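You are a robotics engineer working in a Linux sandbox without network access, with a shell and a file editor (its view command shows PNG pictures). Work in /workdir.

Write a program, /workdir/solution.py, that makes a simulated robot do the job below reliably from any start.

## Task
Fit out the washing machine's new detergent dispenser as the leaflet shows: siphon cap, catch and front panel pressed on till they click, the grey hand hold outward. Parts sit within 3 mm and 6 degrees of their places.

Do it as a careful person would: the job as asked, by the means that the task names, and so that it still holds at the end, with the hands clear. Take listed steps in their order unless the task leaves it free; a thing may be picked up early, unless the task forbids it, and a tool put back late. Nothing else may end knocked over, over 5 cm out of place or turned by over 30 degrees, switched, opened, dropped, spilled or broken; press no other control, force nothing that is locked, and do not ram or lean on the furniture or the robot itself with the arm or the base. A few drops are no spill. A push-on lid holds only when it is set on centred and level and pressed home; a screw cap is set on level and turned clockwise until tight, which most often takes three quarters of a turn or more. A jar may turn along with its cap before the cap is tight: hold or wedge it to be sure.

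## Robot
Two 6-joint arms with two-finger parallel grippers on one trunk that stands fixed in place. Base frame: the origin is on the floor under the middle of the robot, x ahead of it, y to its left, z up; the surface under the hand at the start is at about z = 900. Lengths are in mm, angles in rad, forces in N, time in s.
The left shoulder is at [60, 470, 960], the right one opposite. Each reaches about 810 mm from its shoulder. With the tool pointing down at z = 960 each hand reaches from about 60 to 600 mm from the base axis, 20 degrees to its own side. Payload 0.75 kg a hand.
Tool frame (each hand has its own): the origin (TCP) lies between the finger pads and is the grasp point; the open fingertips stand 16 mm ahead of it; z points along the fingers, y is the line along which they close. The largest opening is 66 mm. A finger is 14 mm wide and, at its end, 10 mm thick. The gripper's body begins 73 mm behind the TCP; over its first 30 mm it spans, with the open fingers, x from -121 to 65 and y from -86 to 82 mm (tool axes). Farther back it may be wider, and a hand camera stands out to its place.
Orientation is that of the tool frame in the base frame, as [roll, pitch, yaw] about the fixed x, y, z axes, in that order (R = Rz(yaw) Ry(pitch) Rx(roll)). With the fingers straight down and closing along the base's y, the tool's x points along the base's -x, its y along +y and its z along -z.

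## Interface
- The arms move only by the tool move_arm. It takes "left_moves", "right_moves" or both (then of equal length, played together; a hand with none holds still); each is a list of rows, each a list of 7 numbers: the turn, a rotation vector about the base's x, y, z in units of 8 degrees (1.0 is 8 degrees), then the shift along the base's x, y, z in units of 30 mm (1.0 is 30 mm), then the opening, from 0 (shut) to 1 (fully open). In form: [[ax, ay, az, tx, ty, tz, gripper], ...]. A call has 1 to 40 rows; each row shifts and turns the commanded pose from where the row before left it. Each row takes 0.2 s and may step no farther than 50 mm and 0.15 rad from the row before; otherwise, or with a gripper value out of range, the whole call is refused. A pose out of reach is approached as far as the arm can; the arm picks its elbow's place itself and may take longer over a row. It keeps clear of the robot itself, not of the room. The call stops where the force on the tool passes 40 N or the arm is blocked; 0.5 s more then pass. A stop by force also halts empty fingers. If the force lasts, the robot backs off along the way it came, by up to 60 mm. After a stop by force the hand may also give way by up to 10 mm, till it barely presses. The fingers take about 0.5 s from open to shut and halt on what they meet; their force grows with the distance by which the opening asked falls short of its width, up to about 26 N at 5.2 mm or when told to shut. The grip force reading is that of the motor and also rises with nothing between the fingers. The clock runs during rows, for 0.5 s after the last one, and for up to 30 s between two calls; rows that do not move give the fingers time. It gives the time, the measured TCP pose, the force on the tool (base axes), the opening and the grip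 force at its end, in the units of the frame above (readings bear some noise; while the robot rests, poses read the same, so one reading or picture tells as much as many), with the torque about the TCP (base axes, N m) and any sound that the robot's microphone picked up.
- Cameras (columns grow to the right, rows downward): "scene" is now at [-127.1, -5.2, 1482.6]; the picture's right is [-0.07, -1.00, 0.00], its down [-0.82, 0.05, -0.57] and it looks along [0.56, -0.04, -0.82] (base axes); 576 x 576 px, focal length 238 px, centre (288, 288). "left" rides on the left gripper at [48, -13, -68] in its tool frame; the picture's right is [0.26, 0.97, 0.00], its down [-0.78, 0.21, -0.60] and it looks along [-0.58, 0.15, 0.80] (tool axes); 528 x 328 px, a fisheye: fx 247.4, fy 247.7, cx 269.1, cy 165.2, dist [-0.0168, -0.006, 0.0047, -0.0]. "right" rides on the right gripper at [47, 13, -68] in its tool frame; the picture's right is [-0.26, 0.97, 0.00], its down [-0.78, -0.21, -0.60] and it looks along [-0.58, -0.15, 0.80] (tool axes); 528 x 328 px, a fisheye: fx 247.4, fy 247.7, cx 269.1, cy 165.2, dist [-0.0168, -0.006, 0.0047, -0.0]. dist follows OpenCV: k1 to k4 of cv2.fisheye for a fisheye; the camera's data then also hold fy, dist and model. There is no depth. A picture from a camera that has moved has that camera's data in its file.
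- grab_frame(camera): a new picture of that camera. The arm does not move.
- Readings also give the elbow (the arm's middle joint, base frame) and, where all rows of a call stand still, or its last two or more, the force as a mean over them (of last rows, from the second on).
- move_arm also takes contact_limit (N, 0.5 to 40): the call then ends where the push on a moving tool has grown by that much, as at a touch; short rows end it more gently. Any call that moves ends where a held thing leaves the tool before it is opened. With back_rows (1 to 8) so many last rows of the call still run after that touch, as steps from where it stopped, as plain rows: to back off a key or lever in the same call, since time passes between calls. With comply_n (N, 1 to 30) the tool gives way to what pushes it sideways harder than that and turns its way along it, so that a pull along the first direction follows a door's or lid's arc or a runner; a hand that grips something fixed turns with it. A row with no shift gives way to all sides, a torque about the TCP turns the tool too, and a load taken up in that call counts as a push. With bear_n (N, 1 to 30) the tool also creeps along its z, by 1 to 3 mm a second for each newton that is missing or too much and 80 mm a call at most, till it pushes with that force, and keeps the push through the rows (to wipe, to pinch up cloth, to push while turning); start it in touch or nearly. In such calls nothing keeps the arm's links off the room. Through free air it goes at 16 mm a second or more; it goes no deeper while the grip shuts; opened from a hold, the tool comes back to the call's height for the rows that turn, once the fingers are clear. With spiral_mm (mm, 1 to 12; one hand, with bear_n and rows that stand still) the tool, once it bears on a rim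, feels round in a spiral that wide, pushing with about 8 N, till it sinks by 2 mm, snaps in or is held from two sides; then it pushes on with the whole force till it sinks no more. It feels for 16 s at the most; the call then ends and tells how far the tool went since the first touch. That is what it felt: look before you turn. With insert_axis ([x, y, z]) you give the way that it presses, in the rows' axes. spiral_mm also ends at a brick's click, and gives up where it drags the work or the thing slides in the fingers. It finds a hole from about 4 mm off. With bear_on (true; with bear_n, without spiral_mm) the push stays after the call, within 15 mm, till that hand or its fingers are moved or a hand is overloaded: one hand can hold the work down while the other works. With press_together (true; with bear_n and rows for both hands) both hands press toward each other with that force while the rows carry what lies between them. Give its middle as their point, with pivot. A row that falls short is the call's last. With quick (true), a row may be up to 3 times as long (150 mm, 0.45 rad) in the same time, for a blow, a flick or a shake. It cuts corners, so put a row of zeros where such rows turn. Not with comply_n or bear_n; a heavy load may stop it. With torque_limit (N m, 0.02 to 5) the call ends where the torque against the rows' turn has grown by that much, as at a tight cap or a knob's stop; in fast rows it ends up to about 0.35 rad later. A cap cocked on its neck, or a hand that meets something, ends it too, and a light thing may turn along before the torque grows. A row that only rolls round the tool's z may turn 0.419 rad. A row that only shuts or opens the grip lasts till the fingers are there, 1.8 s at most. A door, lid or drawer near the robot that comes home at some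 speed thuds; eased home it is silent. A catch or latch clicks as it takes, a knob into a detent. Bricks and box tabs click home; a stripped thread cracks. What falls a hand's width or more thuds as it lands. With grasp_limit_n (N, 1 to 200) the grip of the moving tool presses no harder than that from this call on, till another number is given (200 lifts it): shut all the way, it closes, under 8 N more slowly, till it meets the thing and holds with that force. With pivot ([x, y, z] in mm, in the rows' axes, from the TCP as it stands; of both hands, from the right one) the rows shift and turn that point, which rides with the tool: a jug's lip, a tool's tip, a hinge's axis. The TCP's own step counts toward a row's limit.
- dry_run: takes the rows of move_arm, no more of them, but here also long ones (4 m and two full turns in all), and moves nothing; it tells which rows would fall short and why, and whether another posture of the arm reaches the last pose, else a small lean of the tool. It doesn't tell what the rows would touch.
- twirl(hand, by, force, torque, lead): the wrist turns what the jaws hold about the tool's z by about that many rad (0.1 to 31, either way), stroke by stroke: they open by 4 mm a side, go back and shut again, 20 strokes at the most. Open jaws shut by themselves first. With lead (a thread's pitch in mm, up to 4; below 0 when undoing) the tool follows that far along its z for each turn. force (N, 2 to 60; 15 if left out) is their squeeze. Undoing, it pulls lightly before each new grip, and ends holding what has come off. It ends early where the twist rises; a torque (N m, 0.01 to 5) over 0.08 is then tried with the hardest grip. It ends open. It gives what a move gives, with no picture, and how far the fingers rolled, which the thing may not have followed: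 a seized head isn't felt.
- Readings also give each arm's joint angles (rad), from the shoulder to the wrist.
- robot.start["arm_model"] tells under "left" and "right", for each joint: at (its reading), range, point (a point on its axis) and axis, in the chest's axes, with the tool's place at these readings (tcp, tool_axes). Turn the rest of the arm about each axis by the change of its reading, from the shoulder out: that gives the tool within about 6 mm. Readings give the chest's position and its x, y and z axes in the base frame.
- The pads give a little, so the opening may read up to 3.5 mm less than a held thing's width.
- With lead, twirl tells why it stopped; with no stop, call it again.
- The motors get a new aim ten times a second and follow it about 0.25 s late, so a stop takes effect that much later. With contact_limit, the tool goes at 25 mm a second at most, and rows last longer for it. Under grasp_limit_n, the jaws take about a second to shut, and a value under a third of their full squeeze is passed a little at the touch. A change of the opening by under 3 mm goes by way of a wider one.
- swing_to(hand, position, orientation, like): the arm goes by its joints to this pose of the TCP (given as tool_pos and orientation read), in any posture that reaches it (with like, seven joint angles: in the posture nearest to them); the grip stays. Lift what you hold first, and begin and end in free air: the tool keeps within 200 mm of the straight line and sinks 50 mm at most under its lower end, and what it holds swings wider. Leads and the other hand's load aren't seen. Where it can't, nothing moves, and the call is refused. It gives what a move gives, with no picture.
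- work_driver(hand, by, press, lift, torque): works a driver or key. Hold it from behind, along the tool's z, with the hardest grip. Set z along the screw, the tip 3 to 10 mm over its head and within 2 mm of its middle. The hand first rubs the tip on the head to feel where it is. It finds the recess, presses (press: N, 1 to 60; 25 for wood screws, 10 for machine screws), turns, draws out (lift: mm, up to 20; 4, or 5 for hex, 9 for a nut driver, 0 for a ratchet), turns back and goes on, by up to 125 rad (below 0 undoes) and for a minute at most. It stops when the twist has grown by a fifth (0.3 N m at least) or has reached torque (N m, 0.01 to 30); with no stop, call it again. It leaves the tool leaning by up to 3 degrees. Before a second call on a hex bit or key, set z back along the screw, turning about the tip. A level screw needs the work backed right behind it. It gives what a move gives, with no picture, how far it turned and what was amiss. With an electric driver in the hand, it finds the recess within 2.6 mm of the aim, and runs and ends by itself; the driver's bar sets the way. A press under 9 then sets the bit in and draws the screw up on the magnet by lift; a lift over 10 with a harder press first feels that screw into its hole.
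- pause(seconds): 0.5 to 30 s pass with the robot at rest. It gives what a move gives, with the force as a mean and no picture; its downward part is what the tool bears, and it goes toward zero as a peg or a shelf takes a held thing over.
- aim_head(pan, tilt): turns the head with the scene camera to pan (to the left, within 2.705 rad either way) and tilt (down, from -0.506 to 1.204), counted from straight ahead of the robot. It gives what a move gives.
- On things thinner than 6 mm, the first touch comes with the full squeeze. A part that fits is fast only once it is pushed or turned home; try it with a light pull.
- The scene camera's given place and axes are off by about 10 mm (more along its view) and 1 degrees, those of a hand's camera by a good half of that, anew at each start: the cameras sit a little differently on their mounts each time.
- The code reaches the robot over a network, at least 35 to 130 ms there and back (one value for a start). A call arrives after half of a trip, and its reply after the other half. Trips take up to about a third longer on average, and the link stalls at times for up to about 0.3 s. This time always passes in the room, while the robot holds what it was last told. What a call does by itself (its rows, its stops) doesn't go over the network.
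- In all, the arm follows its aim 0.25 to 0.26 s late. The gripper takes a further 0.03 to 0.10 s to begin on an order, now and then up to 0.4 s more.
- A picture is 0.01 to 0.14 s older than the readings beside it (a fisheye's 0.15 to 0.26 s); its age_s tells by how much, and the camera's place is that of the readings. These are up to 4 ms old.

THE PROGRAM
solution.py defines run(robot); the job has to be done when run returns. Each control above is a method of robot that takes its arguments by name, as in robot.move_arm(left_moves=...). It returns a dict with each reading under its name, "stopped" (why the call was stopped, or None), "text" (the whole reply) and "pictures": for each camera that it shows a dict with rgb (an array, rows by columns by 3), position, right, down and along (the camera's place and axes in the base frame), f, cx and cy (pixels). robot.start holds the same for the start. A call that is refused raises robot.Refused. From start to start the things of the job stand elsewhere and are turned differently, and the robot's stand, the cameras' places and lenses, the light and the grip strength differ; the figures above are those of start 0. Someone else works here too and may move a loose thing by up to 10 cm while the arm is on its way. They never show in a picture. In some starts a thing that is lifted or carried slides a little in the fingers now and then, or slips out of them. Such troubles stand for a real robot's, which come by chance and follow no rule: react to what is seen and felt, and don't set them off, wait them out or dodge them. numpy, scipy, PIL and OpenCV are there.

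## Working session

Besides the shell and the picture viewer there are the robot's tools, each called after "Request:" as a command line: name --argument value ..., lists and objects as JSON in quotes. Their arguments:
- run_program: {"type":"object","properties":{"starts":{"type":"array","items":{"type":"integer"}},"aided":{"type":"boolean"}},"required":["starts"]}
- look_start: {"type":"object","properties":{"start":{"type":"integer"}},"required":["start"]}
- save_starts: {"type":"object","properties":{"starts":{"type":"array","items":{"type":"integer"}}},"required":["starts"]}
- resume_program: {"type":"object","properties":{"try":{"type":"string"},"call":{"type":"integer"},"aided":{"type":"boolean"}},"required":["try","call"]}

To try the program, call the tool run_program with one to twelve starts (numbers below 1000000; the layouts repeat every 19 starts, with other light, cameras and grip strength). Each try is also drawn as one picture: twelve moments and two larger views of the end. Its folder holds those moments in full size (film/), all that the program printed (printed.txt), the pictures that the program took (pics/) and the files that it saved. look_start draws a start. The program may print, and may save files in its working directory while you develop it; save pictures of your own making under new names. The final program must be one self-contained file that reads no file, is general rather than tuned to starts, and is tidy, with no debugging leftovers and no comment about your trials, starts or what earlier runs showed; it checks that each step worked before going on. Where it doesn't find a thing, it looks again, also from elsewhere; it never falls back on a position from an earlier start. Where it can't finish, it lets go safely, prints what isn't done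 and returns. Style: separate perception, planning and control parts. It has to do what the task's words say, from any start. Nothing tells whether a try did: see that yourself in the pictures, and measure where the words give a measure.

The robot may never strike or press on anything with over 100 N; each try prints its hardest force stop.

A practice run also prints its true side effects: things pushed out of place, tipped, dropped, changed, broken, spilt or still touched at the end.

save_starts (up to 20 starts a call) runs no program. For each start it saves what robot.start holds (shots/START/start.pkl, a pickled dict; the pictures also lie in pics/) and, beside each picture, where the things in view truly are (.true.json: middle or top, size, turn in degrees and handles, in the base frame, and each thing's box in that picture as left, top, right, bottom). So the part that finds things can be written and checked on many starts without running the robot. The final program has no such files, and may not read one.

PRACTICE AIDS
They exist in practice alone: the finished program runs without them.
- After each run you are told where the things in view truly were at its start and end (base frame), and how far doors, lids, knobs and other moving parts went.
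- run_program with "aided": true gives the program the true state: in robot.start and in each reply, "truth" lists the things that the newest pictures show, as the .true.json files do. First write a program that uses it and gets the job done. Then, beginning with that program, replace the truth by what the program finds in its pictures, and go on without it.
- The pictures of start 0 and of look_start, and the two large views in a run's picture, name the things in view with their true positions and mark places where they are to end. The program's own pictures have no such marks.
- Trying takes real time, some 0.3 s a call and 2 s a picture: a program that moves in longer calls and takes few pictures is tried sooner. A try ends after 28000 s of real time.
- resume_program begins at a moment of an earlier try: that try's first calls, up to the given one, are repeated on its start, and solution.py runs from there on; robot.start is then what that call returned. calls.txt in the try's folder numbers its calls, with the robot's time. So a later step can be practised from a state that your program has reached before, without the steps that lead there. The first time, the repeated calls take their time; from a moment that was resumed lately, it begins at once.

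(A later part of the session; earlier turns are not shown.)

```bash
cd /workdir && cat src/e_world.py
```

```text
# =============================================================================
# Perception: what is where
# =============================================================================
JOINT_ERROR = np.diag((np.array([1.2, 1.0, 1.0, 2.0, 1.5, 2.0]) * DEG) ** 2)
PLAY = spread(1.3, 0.45 * DEG)  # what the joints' errors leave unexplained, anew in each posture
VIEW_NOISE = spread(0.25, 0.15 * DEG)
WORK_AREA = ((230, 700), (-900, 420))
FOUND_DOUBT = spread((6, 6, 0.4), np.array([0.4, 0.4, 8]) * DEG)
HELD_DOUBT = spread((0.7, 0.7, 1.0), 1.2 * DEG)  # at the pads, in the tool's axes
SLID_DOUBT = spread((3, 0.7, 5), np.array([1.2, 10, 1.2]) * DEG)
SEATED_DOUBT = spread(2, 3 * DEG)
PUSHED_DOUBT = spread((2, 2, 0), (0, 0, DEG))
GOOD_FIT = 0.5


class Belief:
    """A joint Gaussian over small corrections, in named blocks of six numbers."""

    def __init__(self, names):
        self.block = {name: np.arange(6 * i, 6 * i + 6) for i, name in enumerate(names)}
        self.mean = np.zeros(6 * len(names))
        self.covariance = np.zeros((len(self.mean), len(self.mean)))

    def __getitem__(self, name):
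        return self.mean[self.block[name]]

    def set(self, name, step):
        self.mean[self.block[name]] = step

    def fade(self, name, covariance, keep=0.0):
        """Keep only a share of what is known of a block and add new doubt."""
        block = self.block[name]
        self.mean[block] *= keep
        self.covariance[block] *= keep
        self.covariance[:, block] *= keep
        self.covariance[np.ix_(block, block)] += covariance

    def predict(self, function, names):
        """The pose that a function of these blocks gives, its covariance and its slopes."""
        value, slopes = function(), np.zeros((6, len(self.mean)))
        for index in np.concatenate([self.block[name] for name in names]):
            self.mean[index] += 1e-5
            slopes[:, index] = step_between(value, function()) / 1e-5
            self.mean[index] -= 1e-5
        return value, slopes @ self.covariance @ slopes.T + VIEW_NOISE, slopes

    def learn(self, guess, prior, slopes, match):
        gain = self.covariance @ slopes.T @ np.linalg.inv(prior)
        self.mean += gain @ step_between(guess, match.place)
        self.covariance -= gain @ (prior - match.covariance) @ gain.T


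@dataclass
class Thing:
    parent: object  # None for the counter, a hand's name, or the dispenser
    anchor: np.ndarray  # its pose in the parent's frame, before the belief's correction
    seen: int = 0  # close looks that agreed since it was last moved
    missed: int = 0  # clear looks in a row that did not show it


class World:
    """The true poses of hands, cameras and things, learnt from readings and pictures."""

    def __init__(self, start):
        self.belief = Belief([(what, hand) for what in ("joints", "play", "mount") for hand in HANDS]
                             + ["scene", STAND, *KINDS])
        self.things, self.reading, self.opening, self.mount = {}, {}, {}, {}
        self.wood = {camera: [] for camera in (*HANDS, "scene")}
        self.finger_looks = dict.fromkeys(HANDS, 0)
        self.scene = None
        self.feel(start)
        for hand in HANDS:
            camera = Picture(hand, start["pictures"][hand]).read_pose
            self.mount[hand] = inverse(self.reading[hand]) @ camera
            self.belief.fade(("joints", hand), JOINT_ERROR)
            self.belief.fade(("play", hand), PLAY)
            self.belief.fade(("mount", hand),
                             turned_spread(spread((5, 5, 10), 0.5 * DEG), self.mount[hand]))

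    # ---- Poses
    def true_tool(self, hand, reading):
        joints = joints_for(hand, reading)
        return nudged(tool_at(hand, joints + self.belief["joints", hand]), self.belief["play", hand])

    def reading_for(self, hand, tool):
        """What the arm reads when its tool truly has this pose."""
        joints = joints_for(hand, nudged(tool, -self.belief["play", hand]))
        return tool_at(hand, joints - self.belief["joints", hand])

    def tool(self, hand):
        return self.true_tool(hand, self.reading[hand])

    def camera(self, name):
        if name == "scene":
            return nudged(self.scene, self.belief["scene"])
        return self.tool(name) @ nudged(self.mount[name], self.belief["mount", name])

    def local(self, kind):
        """A thing's pose in its parent's frame."""
        return nudged(self.things[kind].anchor, self.belief[kind])

    def place(self, kind):
        parent = self.things[kind].parent
        if parent is None:
            return self.local(kind)
        return (self.tool(parent) if parent in HANDS else self.place(parent)) @ self.local(kind)

    def _blocks(self, item):
        """The blocks of the belief that the pose of a camera or a thing depends on."""
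        if item in HANDS:
            return [("joints", item), ("play", item), ("mount", item)]
        if item in self.things:
            return [item] + self._blocks(self.things[item].parent)
        return [] if item is None else [item]

    # ---- Events
    def feel(self, reply):
        """Take in the readings of a reply."""
        for hand in HANDS:
            rotation = Rotation.from_euler("xyz", reply[f"{hand}_orientation"]).as_matrix()
            self._read(hand, pose(reply[f"{hand}_tool_pos"], rotation))
            self.opening[hand] = reply[f"{hand}_opening"]

    def _read(self, hand, reading):
        if hand in self.reading:
            step = step_between(self.reading[hand], reading)
            keep = np.exp(-(length(step[:3]) + 200 * length(step[3:])) / 120)
            self.belief.fade(("play", hand), (1 - keep ** 2) * PLAY, keep)
            self.belief.fade(("joints", hand), (1 - keep) * 0.002 * JOINT_ERROR, 1.0)
        self.reading[hand] = reading

    def put(self, kind, parent, anchor, doubt):
        """Start afresh with a thing; the doubt is given in the parent's axes."""
        self.things[kind] = Thing(parent, anchor)
        self.belief.fade(kind, doubt)

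    def loosen(self, kind, doubt):
        self.belief.fade(kind, doubt, keep=1.0)

    def attach(self, kind, hand, grip):
        """The fingers have shut on a thing: it lies square between the pads."""
        planned = inverse(grip)
        strayed = step_between(planned, inverse(self.tool(hand)) @ self.place(kind))
        self.put(kind, hand, nudged(planned, strayed * (1, 0, 1, 0, 1, 0)), HELD_DOUBT)

    def detach(self, kind, seat=None):
        """A thing was let go, on the counter or at a seat in the dispenser's frame."""
        if seat is None:
            place = self.place(kind)
            self.put(kind, None, on_counter(*place[:2, 3], yaw_of(place)), FOUND_DOUBT)
        else:
            self.put(kind, DISPENSER, seat, SEATED_DOUBT)
            self.loosen(DISPENSER, PUSHED_DOUBT)

    def forget(self, kind):
        del self.things[kind]

    def held_by(self, hand):
        return next((kind for kind, thing in self.things.items() if thing.parent == hand), None)

    # ---- Looking
    def develop(self, camera, data):
        """Make a picture ready for use."""
        picture = Picture(camera, data)
        if camera != "scene":
            self._read(camera, picture.read_pose @ inverse(self.mount[camera]))
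        elif self.scene is None or length(step_between(self.scene, picture.read_pose)[3:]) > 0.01:
            self.scene = picture.read_pose
            self.belief.fade("scene", turned_spread(spread((8, 8, 15), DEG), self.scene))
        picture.balance(self._wood_tint(picture))
        if camera != "scene" and self.finger_looks[camera] < 3 and self.opening[camera] > 60:
            self._see_fingers(picture)
        return picture

    def _wood_tint(self, picture):
        """The wood is the warmest common tint among all that this camera saw of the counter."""
        spots = on_counter(*np.meshgrid(np.arange(380, 700, 12), np.arange(-800, 400, 12)), 0)
        spots = apply(inverse(self.camera(picture.name)), spots[..., :3, 3].reshape(-1, 3))
        pixels = picture.project(spots)
        pixels = pixels[picture.shows(pixels) & (picture.read(picture.shade, pixels) > 0.5)]
        self.wood[picture.name].append(picture.read(picture.tint, pixels))
        tints = np.concatenate(self.wood[picture.name])
        tints = tints[np.abs(tints[:, 1]) < 0.2]
        if len(tints) < 50:
            return -WHITE_TINT
        return np.median(tints[tints[:, 0] < np.percentile(tints[:, 0], 15) + 0.08], axis=0)

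    def _see_fingers(self, picture):
        """Learn how the camera sits on its hand from the outline of the fingers."""
        hand = picture.name
        guess, prior, slopes = self.belief.predict(
            lambda: inverse(nudged(self.mount[hand], self.belief["mount", hand])), [("mount", hand)])
        edges = finger_edges(self.opening[hand])
        match = match_shape(picture, lambda _: edges, "dark", guess, prior)
        if match.quality > 0.65:
            self.belief.learn(guess, prior, slopes, match)
            self.finger_looks[hand] += 1

    def hidden(self, camera, eye, points, but, tool=None):
        """Which points the hands and all things but one hide from a camera at eye.
        With tool, the camera's own hand is taken to stand there."""
        hidden = np.zeros(len(points), bool)
        for hand in HANDS:
            own = hand == camera
            to_tool = inverse(tool if own and tool is not None else self.tool(hand))
            holds = but in self.things and self.things[but].parent == hand
            hidden |= hand_hides(apply(to_tool, points), apply(to_tool, eye), self.opening[hand],
                                 0.6 if own else 1.0 if holds else 4.0, body=not own)
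        for kind in self.things.keys() - {but}:
            ends = apply(inverse(self.place(kind)), np.vstack([eye, points]))
            hidden |= kind.shape.crosses(ends[1:], ends[0] + 0 * points, 0.5)
        return hidden

    def _edges(self, picture, kind, place):
        """The edges that a picture should show of a thing at a place before its camera."""
        camera = self.camera(picture.name)
        edges = kind.shape.edges_from(inverse(place)[:3, 3])
        points = apply(place, edges.point)
        apart = kind.shape.spacing * picture.focal[0] / length(points)
        stations = np.floor(np.cumsum(np.minimum(apart / 2.5, 1)))
        keep = (np.diff(stations, prepend=-1) > 0) & picture.shows(picture.project(points), -20)
        edges, points = edges[keep], apply(camera, points[keep])
        return edges[~self.hidden(picture.name, camera[:3, 3], points, kind)]

    def _fit(self, picture, kind, guess, prior):
        return match_shape(picture, functools.partial(self._edges, picture, kind), kind.colour,
                           guess, prior)

    def _match(self, picture, kind):
        """Fit a thing near where it is believed to be; also gives what learn needs."""
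        blocks = dict.fromkeys(self._blocks(picture.name) + self._blocks(kind))
        guess, prior, slopes = self.belief.predict(
            lambda: inverse(self.camera(picture.name)) @ self.place(kind), blocks)
        return guess, prior, slopes, self._fit(picture, kind, guess, prior)

    def follow_held(self, picture, kind):
        """See how a part lies in the fingers now; False if it isn't there. Each look starts
        from how it was gripped or last slid, as the same view again tells nothing new."""
        thing = self.things[kind]
        from_tool = inverse(self.camera(picture.name)) @ self.tool(thing.parent)

        def fit(doubt):
            prior = turned_spread(levered_spread(doubt, thing.anchor[:3, 3] - PAD), from_tool)
            return self._fit(picture, kind, from_tool @ thing.anchor, prior)

        match = fit(HELD_DOUBT)
        if match.merit < 0.8 or match.surprise > 5:
            slid = fit(SLID_DOUBT)
            if slid.merit > max(match.merit + 0.04, GOOD_FIT):
                match, thing.anchor = slid, inverse(from_tool) @ slid.place
        self.belief.set(kind, step_between(thing.anchor, inverse(from_tool) @ match.place))
        self.last=match
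        return match.merit > 0.7 * GOOD_FIT

    def _hand_hold(self, picture, match):
        camera = self.camera(picture.name)
        return hand_hold_agrees(picture, match.place, lambda points: self.hidden(
            picture.name, camera[:3, 3], apply(camera, points), PANEL))

    def in_sight(self, picture, kind):
        """The share of a thing that a picture should show from close by."""
        camera = self.camera(picture.name)
        points = apply(self.place(kind), kind.shape.point[::len(kind.shape.point) // 40])
        seen = apply(inverse(camera), points)
        shown = picture.shows(picture.project(seen)) & (length(seen) < 250 + 2 * kind.shape.radius)
        return (shown & ~self.hidden(picture.name, camera[:3, 3], points, kind)).mean()

    def track(self, picture, kind):
        """Correct the belief by a thing, if it is about where it is believed to be."""
        thing = self.things[kind]
        if thing.parent in HANDS and kind is not DISPENSER:
            return self.follow_held(picture, kind)
        *prediction, match = self._match(picture, kind)
        found = match.merit > GOOD_FIT and match.count >= 15 and match.surprise < 28
        if kind is PANEL and self._hand_hold(picture, match) < -0.45:
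            found = False
        if found:
            self.belief.learn(*prediction, match)
            thing.seen += picture.name != "scene"
        thing.missed = 0 if found else thing.missed + 1
        return found

    def locate(self, picture, kind):
        """Track a thing, or search round its place if that fails or it was not yet seen closely."""
        thing = self.things[kind]
        if thing.parent is not None:
            return self.track(picture, kind)
        place = self.place(kind)
        if thing.seen and self.track(picture, kind):
            return True
        x, y = place[:2, 3]
        return self.find(picture, kind, ((x - 140, x + 140), (y - 140, y + 140)))

    def find(self, picture, kind, area=WORK_AREA):
        """Search an area of the counter for a thing, wherever it was believed to be."""
        from_base = inverse(self.camera(picture.name))
        ignored = picture.share["dark"] > 0.5
        for other in self.things.keys() - {kind, STAND}:
            if other.colour == kind.colour:
                ignored |= picture.cover(apply(from_base @ self.place(other), other.shape.outline), 2)
        top, best = 0, self._snapshot()
        before = self.place(kind) if kind in self.things else np.zeros((4, 4))
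        places = likely_places(picture, from_base, kind, pose(kind.rest * Z), area, ignored)
        for place, flip in itertools.product(places, (0,) if 180 in kind.turns else (0, np.pi)):
            self.put(kind, None, place @ pose(rotation=about(Z, flip)), FOUND_DOUBT)
            self._stand_under(kind)
            match = self._match(picture, kind)[-1]
            rating = match.merit + picture.filling(
                apply(match.place, kind.shape.outline), kind.colour, ignored)
            if kind is PANEL:
                rating += 0.3 * self._hand_hold(picture, match)
            rating += 0.08 * self.place(kind)[:3, 0] @ before[:3, 0] * (180 not in kind.turns)
            if rating > top and match.merit > (0.2 if picture.name == "scene" else GOOD_FIT):
                top, best = rating, self._snapshot()
        self.things, self.belief.mean, self.belief.covariance = best
        if top:
            self.track(picture, kind)
            self._stand_under(kind)
        return top > 0

    def adjust_scene(self, picture, rough):
        """Learn how the head's camera sits from things that it showed at rough places, now
        that they have been seen closely. One that seems to have been moved is left out."""
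        shifts = {kind: (self.place(kind) - place)[:3, 3] for kind, place in rough.items()
                  if kind in KINDS and kind in self.things and self.things[kind].seen}
        for kind, shift in shifts.items():
            if length(shift - np.median(list(shifts.values()), axis=0)) < 30:
                self.track(picture, kind)

    def _snapshot(self):
        return dict(self.things), self.belief.mean.copy(), self.belief.covariance.copy()

    def _stand_under(self, kind):
        """A flap that is upright on the counter is in its stand."""
        if kind is FLAP:
            place = self.place(FLAP)
            self.put(STAND, None, on_counter(*place[:2, 3], yaw_of(place)), FOUND_DOUBT)
```

```bash
cd /workdir && cat src/g_motion.py src/h_task.py
```

```text
# =============================================================================
# Planning: free room, ways and viewpoints
# =============================================================================
CLUTTER_MARGIN = 12.0  # on top of the margin kept from the job's own things
ARM_MARGIN = 25.0
WAY_MARGIN = 15.0


def gaps_to(kind, place, balls):
    """How far each ball stays from a thing at a place."""
    points, radii = apply(inverse(place), balls[..., :3]), balls[..., 3]
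    distance = length(points - np.clip(points, *kind.shape.bounds))
    near = distance - radii < 20
    distance[near] = kind.shape.distance(points[near])
    return distance - radii


class Obstacles:
    """All that a hand must keep clear of, as it stands now."""

    def __init__(self, world, counter, hand, without=(), other_arm=True):
        self.counter, self.hand = counter, hand
        self.held = [kind for kind, thing in world.things.items() if thing.parent == hand]
        self.things = {kind: world.place(kind) for kind in world.things
                       if kind not in (*self.held, *without)}
        self.tool_balls = np.vstack([hand_balls(world.opening[hand])] + [
            carried(world.local(kind), kind.shape.balls) for kind in self.held])
        other = OTHER[hand]
        self.arm = np.zeros((0, 4))
        if other_arm:
            self.keep_from(other, world.tool(other), world.opening[other])

    def keep_from(self, hand, tool, opening):
        self.arm = np.vstack([self.arm, arm_balls(hand, joints_for(hand, tool), hand_balls(opening))])

    def gaps(self, balls):
        """For each obstacle, how far sets of balls stay from it."""
        middles, radii = balls[..., :3], balls[..., 3]
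        over = np.maximum(middles[..., 2] - COUNTER, self.counter.edge - 30 - middles[..., 0])
        gaps = {"counter": over - radii,
                "clutter": self.counter.distance(middles) - radii - CLUTTER_MARGIN}
        gaps.update({kind: gaps_to(kind, place, balls) for kind, place in self.things.items()})
        if len(self.arm):
            apart = length(middles[..., None, :] - self.arm[:, :3]) - self.arm[:, 3]
            gaps["arm"] = apart.min(-1) - radii - ARM_MARGIN
        return {obstacle: gap.min(-1) for obstacle, gap in gaps.items()}

    def clearance(self, joints):
        """How far the arm and its load stay from everything, for each set of joint angles."""
        return np.min(list(self.gaps(arm_balls(self.hand, joints, self.tool_balls)).values()), 0)


def drawn_in(hand, joints, radius=130.0, height=1120.0):
    """The arm drawn back near its shoulder, with the same swing and roll and the tool down."""
    tool = pose(SHOULDER[hand] * (1, 1, 0) + about(Z, joints[0]) @ (radius, 0, height),
                about(Z, joints[0]) @ DOWN)
    return np.r_[joints_for(hand, tool)[:5], joints[5]]


def parked(hand, joints):
    return drawn_in(hand, np.r_[-0.35 if hand == "right" else 0, 0, 0, 0, 0, joints[5]])


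def overhead(hand, tool, rise):
    """Joint angles with the tool so much higher, and nearer to the shoulder if it must be."""
    inward = unit((SHOULDER[hand] - tool[:3, 3]) * (1, 1, 0))
    joints = joints_for(hand, shifted(tool, rise * Z + np.arange(0, 120, 10)[:, None] * inward))
    return joints[np.argmax(joints[:, 2] > min(0.9, joints_for(hand, tool)[2]) - 0.05)]


def joint_line(start, end, pace=0.04):
    return np.linspace(start, end, 2 + int((np.abs(end - start) * (1, 1, 1, 0.5, 0.5, 0.25)).max() / pace))


def find_way(obstacles, start, goal):
    """Corners of a short clear way in joint space from start to goal, or None."""
    hand, ends = obstacles.hand, np.array([start, goal])
    margin = min(WAY_MARGIN, obstacles.clearance(ends).min() - 1)
    stops = [start, goal]
    for end in ends:
        tool = tool_at(hand, end)
        stops += [joints_for(hand, shifted(tool, rise * Z)) for rise in (35, 80)]
        stops += [end + lift * np.array([0, -1, 0.4, 0, 0.3, 0]) for lift in (0.15, 0.4)]
        stops += [drawn_in(hand, end, radius) for radius in (130, 300)]
    stops = np.array(stops[:2] + [stop for stop in stops[2:] if room_in(stop) > -0.05
                                  and obstacles.clearance(stop) > margin])
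    costs = 0.1 + length((stops[:, None] - stops) * (1, 1, 1, 0.4, 0.4, 0.2))
    checked = set()
    while True:
        before = dijkstra(costs, indices=0, return_predecessors=True)[1]
        if before[1] < 0:
            return None
        way = [1]
        while way[0]:
            way.insert(0, before[way[0]])
        for leg in set(zip(way, way[1:])) - checked:
            checked.add(leg)
            if obstacles.clearance(joint_line(*stops[list(leg)])).min() < margin:
                costs[leg] = np.inf
                break
        else:
            return stops[way]


def viewpoints(world, hand, target, distances, rises):
    """Tool poses in reach from which a hand's camera has the target in view."""
    bearing, rise, distance, lean, aside = (a.ravel() for a in np.meshgrid(
        np.arange(-180, 180, 15) * DEG, np.array(rises) * DEG, distances,
        np.array([-20, 0, 20, 40, 60]) * DEG, np.array([-25, 0, 25]) * DEG))
    sight = (about(Z, bearing) @ about(Y, rise))[..., 0]
    rotation = about(Z, bearing + aside) @ about(Y, -lean) @ DOWN
    eyes = target - sight * distance[:, None]
    tools = pose(eyes - rotation @ world.mount[hand][:3, 3], rotation)
    seen = apply(inverse(tools @ world.mount[hand]), target)
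    off_middle = length(seen[:, :2] / seen[:, 2:] / (0.7, 0.4))
    room = room_in(joints_for(hand, tools))
    keep = (room > 0.1) & (seen[:, 2] > 0) & (off_middle < 1)
    return tools[keep], (0.3 * off_middle ** 2 + 0.03 / room)[keep]


def find_view(world, obstacles, points, distances, rises, margin=WAY_MARGIN):
    """The way to a clear pose from which a hand sees these points best, or None."""
    hand = obstacles.hand
    start = joints_for(hand, world.tool(hand))
    tools, costs = viewpoints(world, hand, points.mean(0), distances, rises)
    joints = joints_for(hand, tools)
    eyes = apply(tools, world.mount[hand][:3, 3])
    costs += 0.1 * length(joints - start)
    clear = np.flatnonzero(obstacles.clearance(joints) > margin)
    best = clear[np.argsort(costs[clear])][:60]
    for index in best:
        costs[index] += 4 * world.hidden(hand, eyes[index], points, None, tools[index]).mean()
    ways = (find_way(obstacles, start, joints[index]) for index in best[np.argsort(costs[best])][:6])
    return next((way for way in ways if way is not None), None)


# =============================================================================
# Planning: grips and moves
# =============================================================================
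# The dispenser stands where only one hand reaches it, and most parts where only the other
# does. So it is drawn along the counter to a bench: a place where the parts can be fitted.
# Parts that are in the way, or that can't be taken as they must be held, are set down
# elsewhere first. Costs are counted in such extra moves.
LEANS = np.array([0, 12, -12, 24, -24, 36, -36, 48, -48]) * DEG
HOVER = 32.0  # a hand comes straight down from this far over a grip
SLACK, RELEASE = 20.0, 10.0  # how much wider than a thing the fingers open, before and after
TOUCH_MARGIN, DRAG_MARGIN, ELBOW_ROOM = 5.0, 15.0, 40.0
UNREACHED = 6.0


@dataclass
class Move:
    """A hand takes a thing and brings it to a goal."""
    kind: Kind
    hand: str
    grip: np.ndarray  # the tool's pose in the thing's frame
    goal: np.ndarray  # the thing's pose on the counter, or in the dispenser's frame if it fits
    fits: bool = False


@functools.cache
def grips_on(kind):
    """Tool poses in a thing's frame, by grip and by its like turns, and a cost for each grip."""
    tools, costs = [], []
    flips = (0,) if 180 in kind.turns else (0, 180)
    for (*point, closing), flip, lean in itertools.product(kind.holds, flips, LEANS):
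        rotation = about(Z, (closing - 90 + flip) * DEG) @ about(Y, lean) @ DOWN
        tools.append(pose(rotation=about(Z, np.array(kind.turns) * DEG))
                     @ pose(point - rotation @ PAD, rotation))
        costs.append(0.3 * lean ** 2 + (kind is DISPENSER) * 0.002 * np.hypot(*point[:2]))
    return np.array(tools), np.array(costs)[:, None]


def strain(hand, tools, rise=HOVER):
    """The cost of working at tool poses and rise over them: high with the arm stretched."""
    joints = joints_for(hand, np.stack([tools, shifted(tools, rise * Z)]))
    room, elbow = room_in(joints).min(0), joints[..., 2].min(0)
    return np.where(room > 0.08, (0.62 / elbow) ** 5 + 0.01 / (room + 0.01), np.inf)


def grip_costs(kind, hand, places, rise=HOVER):
    """The cost of each grip and turn on a thing at each of some places."""
    tools, costs = grips_on(kind)
    total = np.full((len(places), *tools.shape[:2]), np.inf)
    near = length(places[:, :3, 3] - SHOULDER[hand]) < 700 + kind.shape.radius
    total[near] = costs + strain(hand, places[near, None, None] @ tools, rise)
    return total


@functools.cache
def seat_hindrance(kind):
    """Infinite for the grips and turns with which a part can't be left in its seat."""
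    balls = carried(pose(kind.seat) @ grips_on(kind)[0], hand_balls(kind.width + RELEASE))
    gaps = [gaps_to(DISPENSER, pose(), balls), balls[..., 2] - balls[..., 3] - 10]
    gaps += [gaps_to(part, pose(part.seat), balls) for part in PARTS[:PARTS.index(kind) + 1]]
    return np.where(np.min(gaps, axis=(0, -1)) > 2, 0, np.inf)


def places_on_counter(kind, edge, depth, ys, yaws):
    """A grid of places where a thing stands safely behind the counter's edge."""
    places = on_counter(*np.meshgrid(edge + np.arange(45, depth, 25), ys, np.array(yaws) * DEG))
    places = places.reshape(-1, 4, 4)
    return places[apply(places, kind.shape.corners)[..., 0].min(1) > edge + 12]


def slide(start, ends, count=13):
    """The poses on the way from a place on the counter to one or many others."""
    share = np.linspace(0, 1, count)
    x, y = (start[i, 3] + (ends[..., i, 3, None] - start[i, 3]) * share for i in (0, 1))
    return on_counter(x, y, yaw_of(start) + wrapped(yaw_of(ends) - yaw_of(start))[..., None] * share)


def floor_gap(kind, places, points):
    """How far the nearest of some points stays from a thing's footprint at each place."""
    local = apply(inverse(places), points)[..., :2]
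    return length(local - np.clip(local, *kind.shape.bounds[:, :2])).min(-1)


def footprint(kind, places):
    """Points all round a thing's footprint at one place or many."""
    low, high = kind.shape.bounds[:, :2]
    xs, ys = (np.linspace(a, b, 2 + int((b - a) / 25)) for a, b in zip(low, high))
    ring = [(x, y, 5) for x in xs for y in ys if x in xs[[0, -1]] or y in ys[[0, -1]]]
    return apply(places, ring)


class Planner:
    """Chooses the next move from where everything stands now."""

    def __init__(self, world, edge):
        self.world, self.edge = world, edge
        self.benches = places_on_counter(DISPENSER, edge, 200, range(-360, 300, 30), range(0, 360, 15))
        self.bench_seats = {(kind, hand): self.seat_costs(kind, hand, self.benches).min(-1)
                            for kind in PARTS for hand in HANDS}
        self.spots = {}

    @staticmethod
    def seat_costs(kind, hand, benches):
        costs = grip_costs(kind, hand, benches @ pose(kind.seat), kind.entry + 15)
        return 2 * costs + seat_hindrance(kind)

    def next_move(self, counter, parts):
        """A move toward fitting these parts in turn, or None if there is none."""
        self.parts = parts
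        self.obstacles = {hand: Obstacles(self.world, counter, hand, other_arm=False)
                          for hand in HANDS}
        self.takes = {(kind, hand): self._take_costs(kind, hand)
                      for kind in (DISPENSER, *parts) for hand in HANDS}
        moves = (self._first_move(bench, drag) for bench, drag in self._best_benches())
        return next((move for move in itertools.islice(moves, 30) if move), None)

    # ---- Taking
    def _hindrance(self, kind, hand, tools, opening, without=()):
        """What other things cost a hand at these tool poses, and how near each comes."""
        gaps = self.obstacles[hand].gaps(carried(tools, hand_balls(opening)))
        gaps = {other: gap for other, gap in gaps.items() if other not in without}
        cost = 0
        for other, gap in gaps.items():
            if other is kind or other == "counter":
                cost += np.where(gap < 2, np.inf, 0)
            else:
                cost += np.where(gap < TOUCH_MARGIN, 1.5 if other in self.parts else np.inf,
                                 0.3 * ramp(-gap, -20, -TOUCH_MARGIN))
        return cost, gaps

    def _take_costs(self, kind, hand):
        place = self.world.place(kind)
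        costs = grip_costs(kind, hand, place[None])[0]
        reached = np.isfinite(costs)
        costs[reached] += self._hindrance(kind, hand, place @ grips_on(kind)[0][reached],
                                          kind.width + SLACK)[0]
        return costs

    def _unless_blocked(self, move, keep_free, bench, waiting):
        """The move itself, or one that clears away a part that the hand would touch."""
        kind, tool = move.kind, self.world.place(move.kind) @ move.grip
        gaps = self._hindrance(kind, move.hand, tool, kind.width + SLACK, (kind,))[1]
        blockers = [other for other in self.parts if gaps.get(other, np.inf) < TOUCH_MARGIN]
        if not blockers:
            return move
        hand = carried(tool, hand_balls(kind.width + SLACK))[:, :3]
        keep_free = np.vstack([keep_free, hand[hand[:, 2] < COUNTER + 110]])
        return self._set_aside(blockers[0], keep_free, bench, (*waiting, kind))

    # ---- The bench
    def _outlook(self, kind, benches, seats):
        """What it will cost to fit a part at each bench, given the costs at its seat."""
        takes = {hand: self.takes[kind, hand].min(-1) for hand in HANDS}
        seat = apply(benches, kind.seat)
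        options = [UNREACHED + length(seat - self.world.place(kind)[:3, 3]) / 200]
        for hand in HANDS:
            options += [(takes[hand] + seats[hand]).min(-1),
                        1.2 + takes[hand].min() + seats[hand].min(-1),
                        2.5 + takes[OTHER[hand]].min() + seats[hand].min(-1)]
        return np.min(options, axis=0)

    def _best_benches(self):
        """Benches with the drag that leads there (None: it stands there), the cheapest first."""
        here = self.world.place(DISPENSER)
        stay = sum(self._outlook(kind, here[None], {
            hand: self.seat_costs(kind, hand, here[None]).min(-1) for hand in HANDS})[0]
            for kind in self.parts)
        costs = sum(self._outlook(kind, self.benches, {
            hand: self.bench_seats[kind, hand] for hand in HANDS}) for kind in self.parts)
        costs += 0.8 + 0.001 * length(self.benches[:, :3, 3] - here[:3, 3])
        costs += 0.15 * np.abs(wrapped(yaw_of(self.benches) - yaw_of(here)))
        for kind, gap in self._swept(self.benches).items():
            costs += np.where(gap < 0, 1.1 if kind in self.parts else np.inf,
                              0.3 * ramp(-gap, -20, 0))
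        checked = [(stay, here, None)]
        for index in np.argsort(costs):
            while checked and checked[0][0] <= costs[index]:
                yield checked.pop(0)[1:]
            if costs[index] == np.inf:
                return
            cost, drag = self._drag(self.benches[index])
            if drag:
                checked.append((costs[index] + cost, drag.goal, drag))
                checked.sort(key=lambda option: option[0])

    def _swept(self, benches):
        """The room to spare between each obstacle and the dispenser on its way to benches."""
        obstacles, ways = self.obstacles["left"], slide(self.world.place(DISPENSER), benches)
        ring = footprint(DISPENSER, ways)
        gaps = {kind: floor_gap(DISPENSER, ways, footprint(kind, obstacles.things[kind]))
                for kind in (STAND, *self.parts) if kind in obstacles.things}
        gaps["clutter"] = obstacles.counter.distance(ring).min(-1)
        gaps["edge"] = ring[..., 0].min(-1) - self.edge + 25
        margins = np.linspace(0, 4 * DRAG_MARGIN, ways.shape[-3])
        return {obstacle: (gap - np.minimum(np.maximum(gap[..., :1] - 3, margins),
                                            DRAG_MARGIN))[..., 1:].min(-1)
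                for obstacle, gap in gaps.items()}

    def _drag(self, bench):
        """The cost of the best grip for drawing the dispenser to a bench, and that move."""
        best, grips = (np.inf, None), grips_on(DISPENSER)[0][:, 0]
        way = slide(self.world.place(DISPENSER), bench, 7)
        for hand in HANDS:
            costs = self.takes[DISPENSER, hand][:, 0].copy()
            usable = np.isfinite(costs)
            costs[usable] += strain(hand, bench @ grips[usable])
            for index in np.argsort(costs)[:6]:
                if costs[index] >= best[0]:
                    break
                tools = way @ grips[index]
                cost = costs[index] + strain(hand, tools[1:-1], 0).max() / 2 + self._hindrance(
                    None, hand, tools, DISPENSER.width + SLACK, (DISPENSER, *PARTS))[0].max()
                if cost < best[0] and np.abs(np.diff(joints_for(hand, tools)[:, 5])).max() < 2:
                    best = cost, Move(DISPENSER, hand, grips[index], bench)
        return best

    def _first_move(self, bench, drag):
        way = slide(self.world.place(DISPENSER), bench)
        keep_free = footprint(DISPENSER, way).reshape(-1, 3)
        if drag is None:
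            return self._toward_seat(self.parts[0], keep_free, bench)
        blockers = [kind for kind, gap in self._swept(bench).items() if gap < 0]
        if not blockers:
            return self._unless_blocked(drag, keep_free, bench, ())
        moves = (self._set_aside(kind, keep_free, bench) for kind in blockers)
        return next((move for move in moves if move), None)

    # ---- The parts
    def _toward_seat(self, kind, keep_free, bench):
        """Fit a part, or else set it down where it can be taken as its seat needs."""
        best, grips = (np.inf, None), grips_on(kind)[0]
        for hand in HANDS:
            seats, takes = self.seat_costs(kind, hand, bench[None])[0], self.takes[kind, hand]
            seats += self._hindrance(None, hand, bench @ pose(kind.seat) @ grips,
                                     kind.width + RELEASE, (DISPENSER, STAND, *PARTS))[0]
            costs = takes[:, :, None] + seats[:, None]
            grip, taken, left = np.unravel_index(costs.argmin(), costs.shape)
            if costs.min() < best[0]:
                goal = pose(kind.seat) @ grips[grip, left] @ inverse(grips[grip, taken])
                best = costs.min(), Move(kind, hand, grips[grip, taken], goal, fits=True)
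        if best[0] > 1.5:
            move = self._set_aside(kind, keep_free, bench, under=best[0] - 1.2)
            if move:
                return move
        return best[1] and self._unless_blocked(best[1], keep_free, bench, ())

    def _spots(self, kind):
        """Places to set a part down, and the cost of each hand's grips there."""
        if kind not in self.spots:
            spots = places_on_counter(kind, self.edge, 280, range(-780, 400, 30),
                                      range(0, 360 // len(kind.turns), 30))
            self.spots[kind] = spots, {hand: grip_costs(kind, hand, spots) for hand in HANDS}
        return self.spots[kind]

    def _set_aside(self, kind, keep_free, bench, waiting=(), under=np.inf):
        """A move of a part to a free place from which it is cheap to fit, or None."""
        if kind in waiting or kind is FLAP:  # the flap can't stand without its stand
            return None
        (spots, grip_cost), grips = self._spots(kind), grips_on(kind)[0]
        obstacles = self.obstacles["left"]
        later = np.min([(grip_cost[hand].min(-1)
                         + self.seat_costs(kind, hand, bench[None]).min(-1)).min(-1)
                        for hand in HANDS], axis=0)
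        taken = np.vstack([keep_free] + [footprint(other, place) for other, place
                                         in obstacles.things.items() if other is not kind])
        room = np.minimum(floor_gap(kind, spots, taken),
                          obstacles.counter.distance(footprint(kind, spots)).min(-1))
        room[floor_gap(DISPENSER, bench, spots[:, None, :3, 3]) < 1] = 0
        costs = np.minimum(later, UNREACHED) + np.where(room < 25, np.inf, ramp(-room, -ELBOW_ROOM, -25))
        costs += 0.001 * length(spots[:, :3, 3] - obstacles.things[kind][:3, 3])
        costs = np.array([costs[:, None] + self.takes[kind, hand].min(-1) + grip_cost[hand].min(-1)
                          for hand in HANDS])
        for index in np.argsort(costs, axis=None)[:200]:
            side, spot, grip = np.unravel_index(index, costs.shape)
            if not costs[side, spot, grip] < under:
                break
            hand = HANDS[side]
            tool = spots[spot] @ grips[grip, grip_cost[hand][spot, grip].argmin()]
            if self._hindrance(None, hand, tool, kind.width + SLACK, (kind,))[0] < 1:
                held = grips[grip, self.takes[kind, hand][grip].argmin()]
                move = Move(kind, hand, held, tool @ inverse(held))
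                return self._unless_blocked(move, keep_free, bench, waiting)
        return None
```

```bash
cd /workdir && cat src/i_arms.py src/j_skills.py src/k_hands.py src/l_job.py
```

```text
# =============================================================================
# Control: the arms
# =============================================================================
FRICTION = np.array([2.6, 17.5, 5.4, 1.8, 2.7, 3.7]) * 1e-3  # how far each joint trails its command
STIFFNESS = np.array([60, 135, 230, 20, 45, 10]) * 1e3  # N mm for each rad
ROW_SHIFT, ROW_TURN, MOST_ROWS = 30.0, 8 * DEG, 40


class Setback(Exception):
    """A step did not go as planned; the job goes on from a fresh look."""


class Arms:
    """Moves the soft arms, commanding each joint ahead by what its friction will hold back."""

    def __init__(self, robot, world):
        self.robot, self.world = robot, world
        self.command = dict(world.reading)
        self.sag = {hand: np.zeros(6) for hand in HANDS}
        self.grip = {hand: min(1.0, world.opening[hand] / FULLY_OPEN) for hand in HANDS}
        self.reply = robot.start
        self.clicks = 0

    def joints(self, hand):
        return joints_for(hand, self.world.reading[hand])

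    def has_lost(self, hand):
        """Whether the fingers have shut further than the thing that they held allows."""
        kind = self.world.held_by(hand)
        return kind is not None and self.grip[hand] == 0 and self.world.opening[hand] < kind.width / 2

    def _call(self, hand, steps, **options):
        rows = [[*map(float, np.r_[step[3:] / ROW_TURN, step[:3] / ROW_SHIFT]), self.grip[hand]]
                for step in steps]
        self.reply = self.robot.move_arm(**{f"{hand}_moves": rows}, **options)
        self.world.feel(self.reply)
        self.clicks += any(line.startswith("heard") and ("snap" in line or "click" in line)
                           for line in self.reply["text"].splitlines())
        went = not self.reply["stopped"] and "out of reach" not in self.reply["text"]
        self.command[hand] = (functools.reduce(nudged, steps, self.command[hand]) if went
                              else tool_at(hand, self.joints(hand) + self.sag[hand]))
        if self.has_lost(hand):
            raise Setback(f"the {self.world.held_by(hand)} has slipped out")
        return went

    def drive(self, hand, aims, pace, **options):
        """Command these joint angles in turn, at so many mm a row; False if it was stopped."""
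        start, steps = joints_for(hand, self.command[hand]), []
        for aim in aims:
            tools = tool_at(hand, np.linspace(start, aim, 9))
            longest = np.max([(length(step[:3]) / pace, length(step[3:]) / min(0.13, pace / 150))
                              for step in map(step_between, tools, tools[1:])])
            tools = tool_at(hand, np.linspace(start, aim, 2 + int(8 * longest)))
            steps += map(step_between, tools, tools[1:])
            start = aim
        steps.append(np.zeros(6))
        return all(self._call(hand, steps[first:first + MOST_ROWS], **options)
                   for first in range(0, len(steps), MOST_ROWS))

    def follow(self, hand, way, pace=35.0, free=True, **options):
        """Go through joint angles, given as the arm reads them. In free air, what the arm
        then misses is put down to its sag."""
        now = self.joints(hand)
        lead, aims = joints_for(hand, self.command[hand]) - now - self.sag[hand], []
        for joints in way:
            lead = np.where(np.abs(joints - now) > 1e-3, FRICTION * np.sign(joints - now), lead)
            aims.append(joints + lead + self.sag[hand])
            now = joints
        went = self.drive(hand, aims, pace, **options)
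        if went and free:
            missed = way[-1] - self.joints(hand)
            self.sag[hand] += missed * (0.4 + 0.6 * ramp(np.abs(missed), 0.003, 0.012))
        return went

    def travel(self, hand, way, pace=35.0):
        """Go along a planned way of true joint angles."""
        return self.follow(hand, way[1:] - self.world.belief["joints", hand], pace)

    def move(self, hand, tools, pace=15.0, **options):
        """Bring the tool truly through these poses, on straight lines."""
        start, way = self.world.tool(hand), []
        for tool in tools:
            way += list(between(start, tool, 2 + int(length(tool[:3, 3] - start[:3, 3]) / 20))[1:])
            start = tool
        return self.follow(hand, [joints_for(hand, self.world.reading_for(hand, tool))
                                  for tool in way], pace, **options)

    def rise(self, hand, height):
        return self.move(hand, [shifted(self.world.tool(hand), height * Z)], pace=8.0)

    def miss(self, hand, goal, point=PAD):
        """How far a point that rides with the tool is from its goal, sideways and in height,
        and by what angle the tool is off."""
        tool = self.world.tool(hand)
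        shift = apply(tool, point) - apply(goal, point)
        return length(shift[:2]), shift[2], length(step_between(goal, tool)[3:])

    def settle(self, hand, goal, point=PAD, sideways=1.0, height=2.0, tries=6):
        """Move to a pose and correct till the tool rests there."""
        for _ in range(tries):
            aside, over, angle = self.miss(hand, goal, point)
            if aside < sideways and abs(over) < height and angle < 1.2 * DEG:
                return True
            self.move(hand, [goal], pace=10.0)
        aside, over, _ = self.miss(hand, goal, point)
        return aside < 2 * sideways and abs(over) < 2 * height

    def push(self, hand, force):
        """Command each joint so far beyond where it is that the tool pushes with this force."""
        joints = self.joints(hand)
        torque = jacobian(hand, joints)[:3].T @ force
        lead = torque / STIFFNESS + FRICTION * np.tanh(torque / STIFFNESS / FRICTION)
        return self.drive(hand, [joints + self.sag[hand] + lead], pace=8.0)

    def open_to(self, hand, opening):
        self.grip[hand] = float(np.clip(opening / FULLY_OPEN, 0, 1))
        self._call(hand, [np.zeros(6)] * 3)


# =============================================================================
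# Control: looking
# =============================================================================
class Eyes:
    """Takes the pictures, and moves arms and head for them."""

    def __init__(self, robot, world, arms):
        self.robot, self.world, self.arms = robot, world, arms
        self.overview, self.counter = None, None

    def picture(self, camera):
        return self.world.develop(camera, self.robot.grab_frame(camera=camera)["pictures"][camera])

    def obstacles(self, hand, **options):
        return Obstacles(self.world, self.counter, hand, **options)

    def go(self, hand, joints, pace=35.0):
        """Travel to true joint angles by a clear way."""
        for _ in range(3):
            way = find_way(self.obstacles(hand), joints_for(hand, self.world.tool(hand)), joints)
            if way is None:
                break
            if self.arms.travel(hand, way, pace):
                return
        raise Setback(f"the {hand} hand found no clear way")

    def park(self, hand):
        goal = parked(hand, self.arms.joints(hand))
        if length(goal - self.arms.joints(hand)) > 0.15:
            self.go(hand, goal)

    def draw_back(self):
        """Draw both arms straight back from where they start, and face the counter."""
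        for hand in HANDS:
            self.world.develop(hand, self.robot.start["pictures"][hand])
        for hand in HANDS:
            joints = self.arms.joints(hand)
            self.arms.follow(hand, [drawn_in(hand, joints), parked(hand, joints)])
        self.world.feel(self.robot.aim_head(pan=0.0, tilt=0.85))

    def look_over(self):
        """Look for what is missing with the head's camera, and map the counter."""
        if self.counter is not None:
            for hand in HANDS:
                self.park(hand)
        world, self.overview = self.world, self.picture("scene")
        for kind in KINDS:
            if kind not in world.things:
                world.find(self.overview, kind)
        self.counter = Counter(world, self.overview)

    def look(self, hand):
        """Take a picture with a hand and update every loose thing that it shows."""
        world, picture = self.world, self.picture(hand)
        for kind in KINDS:
            if kind not in world.things:
                world.find(picture, kind)
            elif world.things[kind].parent is None and world.in_sight(picture, kind) > 0.5:
                world.locate(picture, kind)

    def confirm(self, hand, *kinds):
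        """Look closely at things that should be about where they are believed to be."""
        world, picture = self.world, self.picture(hand)
        for kind in kinds:
            if not world.track(picture, kind):
                world.things[kind].seen = 0
                raise Setback(f"the {kind} is not where it was")

    def view(self, points, distances, rises, margin=40):
        """Look at these points with the nearer hand; False if it can't get there."""
        hand = min(HANDS, key=lambda hand: length(points.mean(0) - SHOULDER[hand]))
        way = find_view(self.world, self.obstacles(hand), points, distances, rises, margin)
        if way is None:
            self.park(OTHER[hand])
            way = find_view(self.world, self.obstacles(hand), points, distances, rises, margin)
        if way is None or not self.arms.travel(hand, way):
            return False
        self.look(hand)
        return True

    def survey(self):
        """Look closely at every thing that was not yet seen so where it now stands."""
        world = self.world
        rough = {kind: world.place(kind) for kind, thing in world.things.items()
                 if kind in KINDS and not thing.seen}
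        for kind in rough:
            for rises in ((55, 65), (40, 75), (30, 45)):
                if not world.things[kind].seen:
                    self.view(apply(world.place(kind), kind.shape.balls[:, :3]), (200, 240, 280), rises)
            if not world.things[kind].seen:
                world.forget(kind)
        if rough and not self.overview.used:
            world.adjust_scene(self.overview, rough)
        self.overview.used = True
        self.counter = Counter(world, self.overview)

    def sweep(self, y):
        """Look from high up at a strip of the counter."""
        xs = self.counter.edge + np.array([60, 260])
        self.view(np.array([(x, y + aside, COUNTER) for x in xs for aside in (-80, 80)]),
                  (300, 350), (55, 70), margin=70)

    def find_all(self):
        """See to it that the place of every thing is known; False if one can't be found."""
        searches = [self.look_over] * 2 + [functools.partial(self.sweep, y) for y in range(250, -800, -200)]
        for search in searches:
            if self.overview is not None:
                self.survey()
            if all(kind in self.world.things for kind in KINDS):
                return True
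            search()
        return False


# =============================================================================
# Control: handling
# =============================================================================
# How far to aim beside the seat at each try, along the tool's x and y.
ENTRY_AIMS = ((0, 0), (0, 0), (1.3, 0), (-1.3, 0), (0, 1.3), (0, -1.3))
ENTRY_DEPTH = 7.0
PRESSES = (8, 13, 18, 23, 28)


class Hands:
    """Takes things, and draws them along, sets them down or fits them."""

    def __init__(self, world, arms, eyes):
        self.world, self.arms, self.eyes = world, arms, eyes

    def carry_out(self, move):
        self.eyes.park(OTHER[move.hand])
        origin = None
        try:
            origin = self.take(move)
            if move.kind is DISPENSER:
                self.drag(move)
            else:
                self.arms.rise(move.hand, HOVER)
                self.eyes.confirm(move.hand, move.kind)
                (self.fit if move.fits else self.set_down)(move)
        except Setback as setback:
            say('setback', setback)
            self.free_hand(replace(move, goal=origin, fits=False))
            raise

    def free_hand(self, move):
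        """After a setback, put back what the hand still holds, and get it clear."""
        world, arms, hand, kind = self.world, self.arms, move.hand, move.kind
        if arms.has_lost(hand):
            world.forget(kind)
        elif world.held_by(hand) is DISPENSER:
            self.let_go(move)
        elif world.held_by(hand):
            self.set_down(move)
        arms.open_to(hand, kind.width + SLACK)
        height = world.tool(hand)[2, 3] - COUNTER
        if height < 110:
            arms.travel(hand, np.array([joints_for(hand, world.tool(hand)),
                                        overhead(hand, world.tool(hand), min(HOVER, 110 - height)),
                                        overhead(hand, world.tool(hand), 110 - height)]), pace=15.0)

    def take(self, move):
        """Shut the fingers on a thing; gives the place where it stood."""
        world, arms, hand, kind = self.world, self.arms, move.hand, move.kind
        planned = tool = world.place(kind) @ move.grip
        arms.open_to(hand, kind.width + SLACK)
        for rise in (75, HOVER):
            self.eyes.go(hand, overhead(hand, tool, rise))
            self.eyes.confirm(hand, kind)
            tool = world.place(kind) @ move.grip
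            if length(step_between(planned, tool) * (1, 1, 1, 100, 100, 100)) > 35:
                raise Setback(f"the {kind} has been moved")
        arms.settle(hand, shifted(tool, 20 * Z), sideways=2.0, height=4.0)
        if not arms.settle(hand, tool, sideways=1.3, height=1.5):
            raise Setback(f"the hand did not get to the {kind}")
        self.eyes.confirm(hand, kind)
        origin = world.place(kind)
        arms.open_to(hand, 0)
        say('closed', world.opening[hand], arms.reply[f'{hand}_gripper_force'])
        if abs(world.opening[hand] + 0.7 - kind.width) > min(3, kind.width / 2):
            world.things[kind].seen = 0
            raise Setback(f"the fingers did not close on the {kind}")
        world.attach(kind, hand, move.grip)
        return origin

    def let_go(self, move, seated=False):
        hand, arms = move.hand, self.arms
        arms.push(hand, 0 * Z)
        arms.open_to(hand, move.kind.width + RELEASE)
        self.world.detach(move.kind, move.goal if seated else None)
        arms.rise(hand, HOVER)

    def drag(self, move):
        world, hand = self.world, move.hand
        way = slide(world.place(DISPENSER), move.goal)
        tools = shifted(way @ inverse(world.local(DISPENSER)), -1.5 * Z)
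        self.arms.move(hand, tools[1:], pace=12.0, free=False)
        self.let_go(move)
        self.eyes.confirm(hand, DISPENSER)

    def set_down(self, move):
        world, hand, kind = self.world, move.hand, move.kind
        self.eyes.go(hand, overhead(hand, move.goal @ inverse(world.local(kind)), HOVER), pace=25.0)
        self.eyes.confirm(hand, kind)
        tool = move.goal @ inverse(world.local(kind))
        self.arms.settle(hand, shifted(tool, 10 * Z), sideways=3)
        self.arms.move(hand, [shifted(tool, -4 * Z)], pace=5.0, free=False)
        self.let_go(move)
        self.eyes.confirm(hand, kind)

    # ---- Fitting
    def _over_seat(self, move, rise, aim=(0, 0)):
        """The tool's pose with the held part so far over its seat."""
        tool = (self.world.place(DISPENSER) @ shifted(move.goal, rise * Z)
                @ inverse(self.world.local(move.kind)))
        return shifted(tool, tool[:3, :2] @ aim * (1, 1, 0))

    def _off_seat(self, move):
        """How far the part is from its seat: sideways, in height and by what angle."""
        world = self.world
        step = step_between(world.place(DISPENSER) @ move.goal, world.place(move.kind))
        return length(step[:2]), step[2], length(step[3:5] if len(move.kind.turns) > 2 else step[3:])

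    def tell(self, move, what):
        world = self.world
        e = step_between(move.goal, inverse(world.place(DISPENSER)) @ world.place(move.kind)) * K6
        say(what, e, 'F', np.array(self.arms.reply[f'{move.hand}_contact_force']), world.opening[move.hand])

    def fit(self, move):
        world, hand, kind = self.world, move.hand, move.kind
        self.eyes.go(hand, overhead(hand, self._over_seat(move, kind.entry), 35), pace=25.0)
        for aim in ENTRY_AIMS:
            self.eyes.confirm(hand, kind, DISPENSER)
            self.align(move, aim)
            if self.enter(move, aim) and self.press_home(move):
                break
            say('JAM', kind)
            self.arms.rise(hand, kind.entry + 14 - self._off_seat(move)[1])
        else:
            raise Setback(f"the {kind} does not go in")
        self.let_go(move, seated=True)
        self.eyes.confirm(hand, DISPENSER, kind)
        self.tell(move, f'SEATED {kind}')
        aside, over, angle = self._off_seat(move)
        if aside > 3 or abs(over) > 4 or angle > 5 * DEG:
            raise Setback(f"the {kind} does not sit right")

    def align(self, move, aim):
        """Bring the part just over its guides, looking again till it is there."""
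        world, arms, hand, kind = self.world, self.arms, move.hand, move.kind
        for rise, sideways in ((14, 2.5), (5, 1.0), (5, 1.0), (5, 1.0)):
            foot = world.local(kind)[:3, 3]
            if strain(hand, self._over_seat(move, 0), kind.entry + 14) == np.inf:
                raise Setback(f"the {kind} can't reach its seat as it is held")
            arms.settle(hand, self._over_seat(move, kind.entry + rise, aim), foot, sideways)
            self.eyes.confirm(hand, kind, DISPENSER)
            aside, _, angle = arms.miss(hand, self._over_seat(move, kind.entry + rise, aim), foot)
            say('miss', np.array([aside, angle * 57]))
            if rise < 10 and aside < 1.5 and angle < 2 * DEG:
                return

    def enter(self, move, aim):
        """Lower the part into its guides; False if it stops on their rim."""
        hand, kind = move.hand, move.kind
        self.tell(move, 'aligned')
        for rise in (kind.entry + 1, kind.entry - 3, kind.entry - ENTRY_DEPTH):
            self.arms.move(hand, [self._over_seat(move, rise, aim)], pace=4.0, free=rise > kind.entry)
            self.tell(move, f'rise {rise}')
        self.eyes.confirm(hand, kind, DISPENSER)
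        self.tell(move, 'seen')
        _, over, angle = self._off_seat(move)
        return over < kind.entry - ENTRY_DEPTH / 2 and angle < 4 * DEG

    def press_home(self, move):
        """Push the part down to its seat, harder and harder if it has to click."""
        arms, hand, kind = self.arms, move.hand, move.kind
        clicks = arms.clicks
        arms.move(hand, [self._over_seat(move, rise) for rise in (2, -3)], pace=4.0, free=False)
        self.tell(move, 'down')
        for force in PRESSES if kind.clicks else PRESSES[:2]:
            if arms.clicks > clicks or not kind.clicks and self._off_seat(move)[1] < 2.5:
                break
            went = arms.push(hand, -force * Z)
            self.tell(move, f'push {force}')
            if not went:
                break
        return arms.clicks > clicks if kind.clicks else self._off_seat(move)[1] < 3.5


# =============================================================================
# Control: the job
# =============================================================================
MOST_MOVES = 30


def run(robot):
    world = World(robot.start)
    arms = Arms(robot, world)
    eyes = Eyes(robot, world, arms)
    hands = Hands(world, arms, eyes)
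    eyes.draw_back()
    parts, planner = list(PARTS), None
    for _ in range(MOST_MOVES):
        try:
            if not parts or not eyes.find_all():
                break
            planner = planner or Planner(world, eyes.counter.edge)
            move = planner.next_move(eyes.counter, parts)
            if move is None:
                break
            say('MOVE', move.kind, move.hand, 'fits' if move.fits else '', move.goal[:2, 3], round(yaw_of(move.goal) / DEG), 'lean', round(np.arccos(-move.grip[2, 2]) / DEG))
            hands.carry_out(move)
            if move.fits:
                parts.remove(move.kind)
        except Setback as setback:
            print(f"Setback: {setback}.")
    for hand in HANDS:
        eyes.park(hand)
    print("Not fitted: " + ", ".join(map(str, parts)) + "." if parts else "All parts are fitted.")
```

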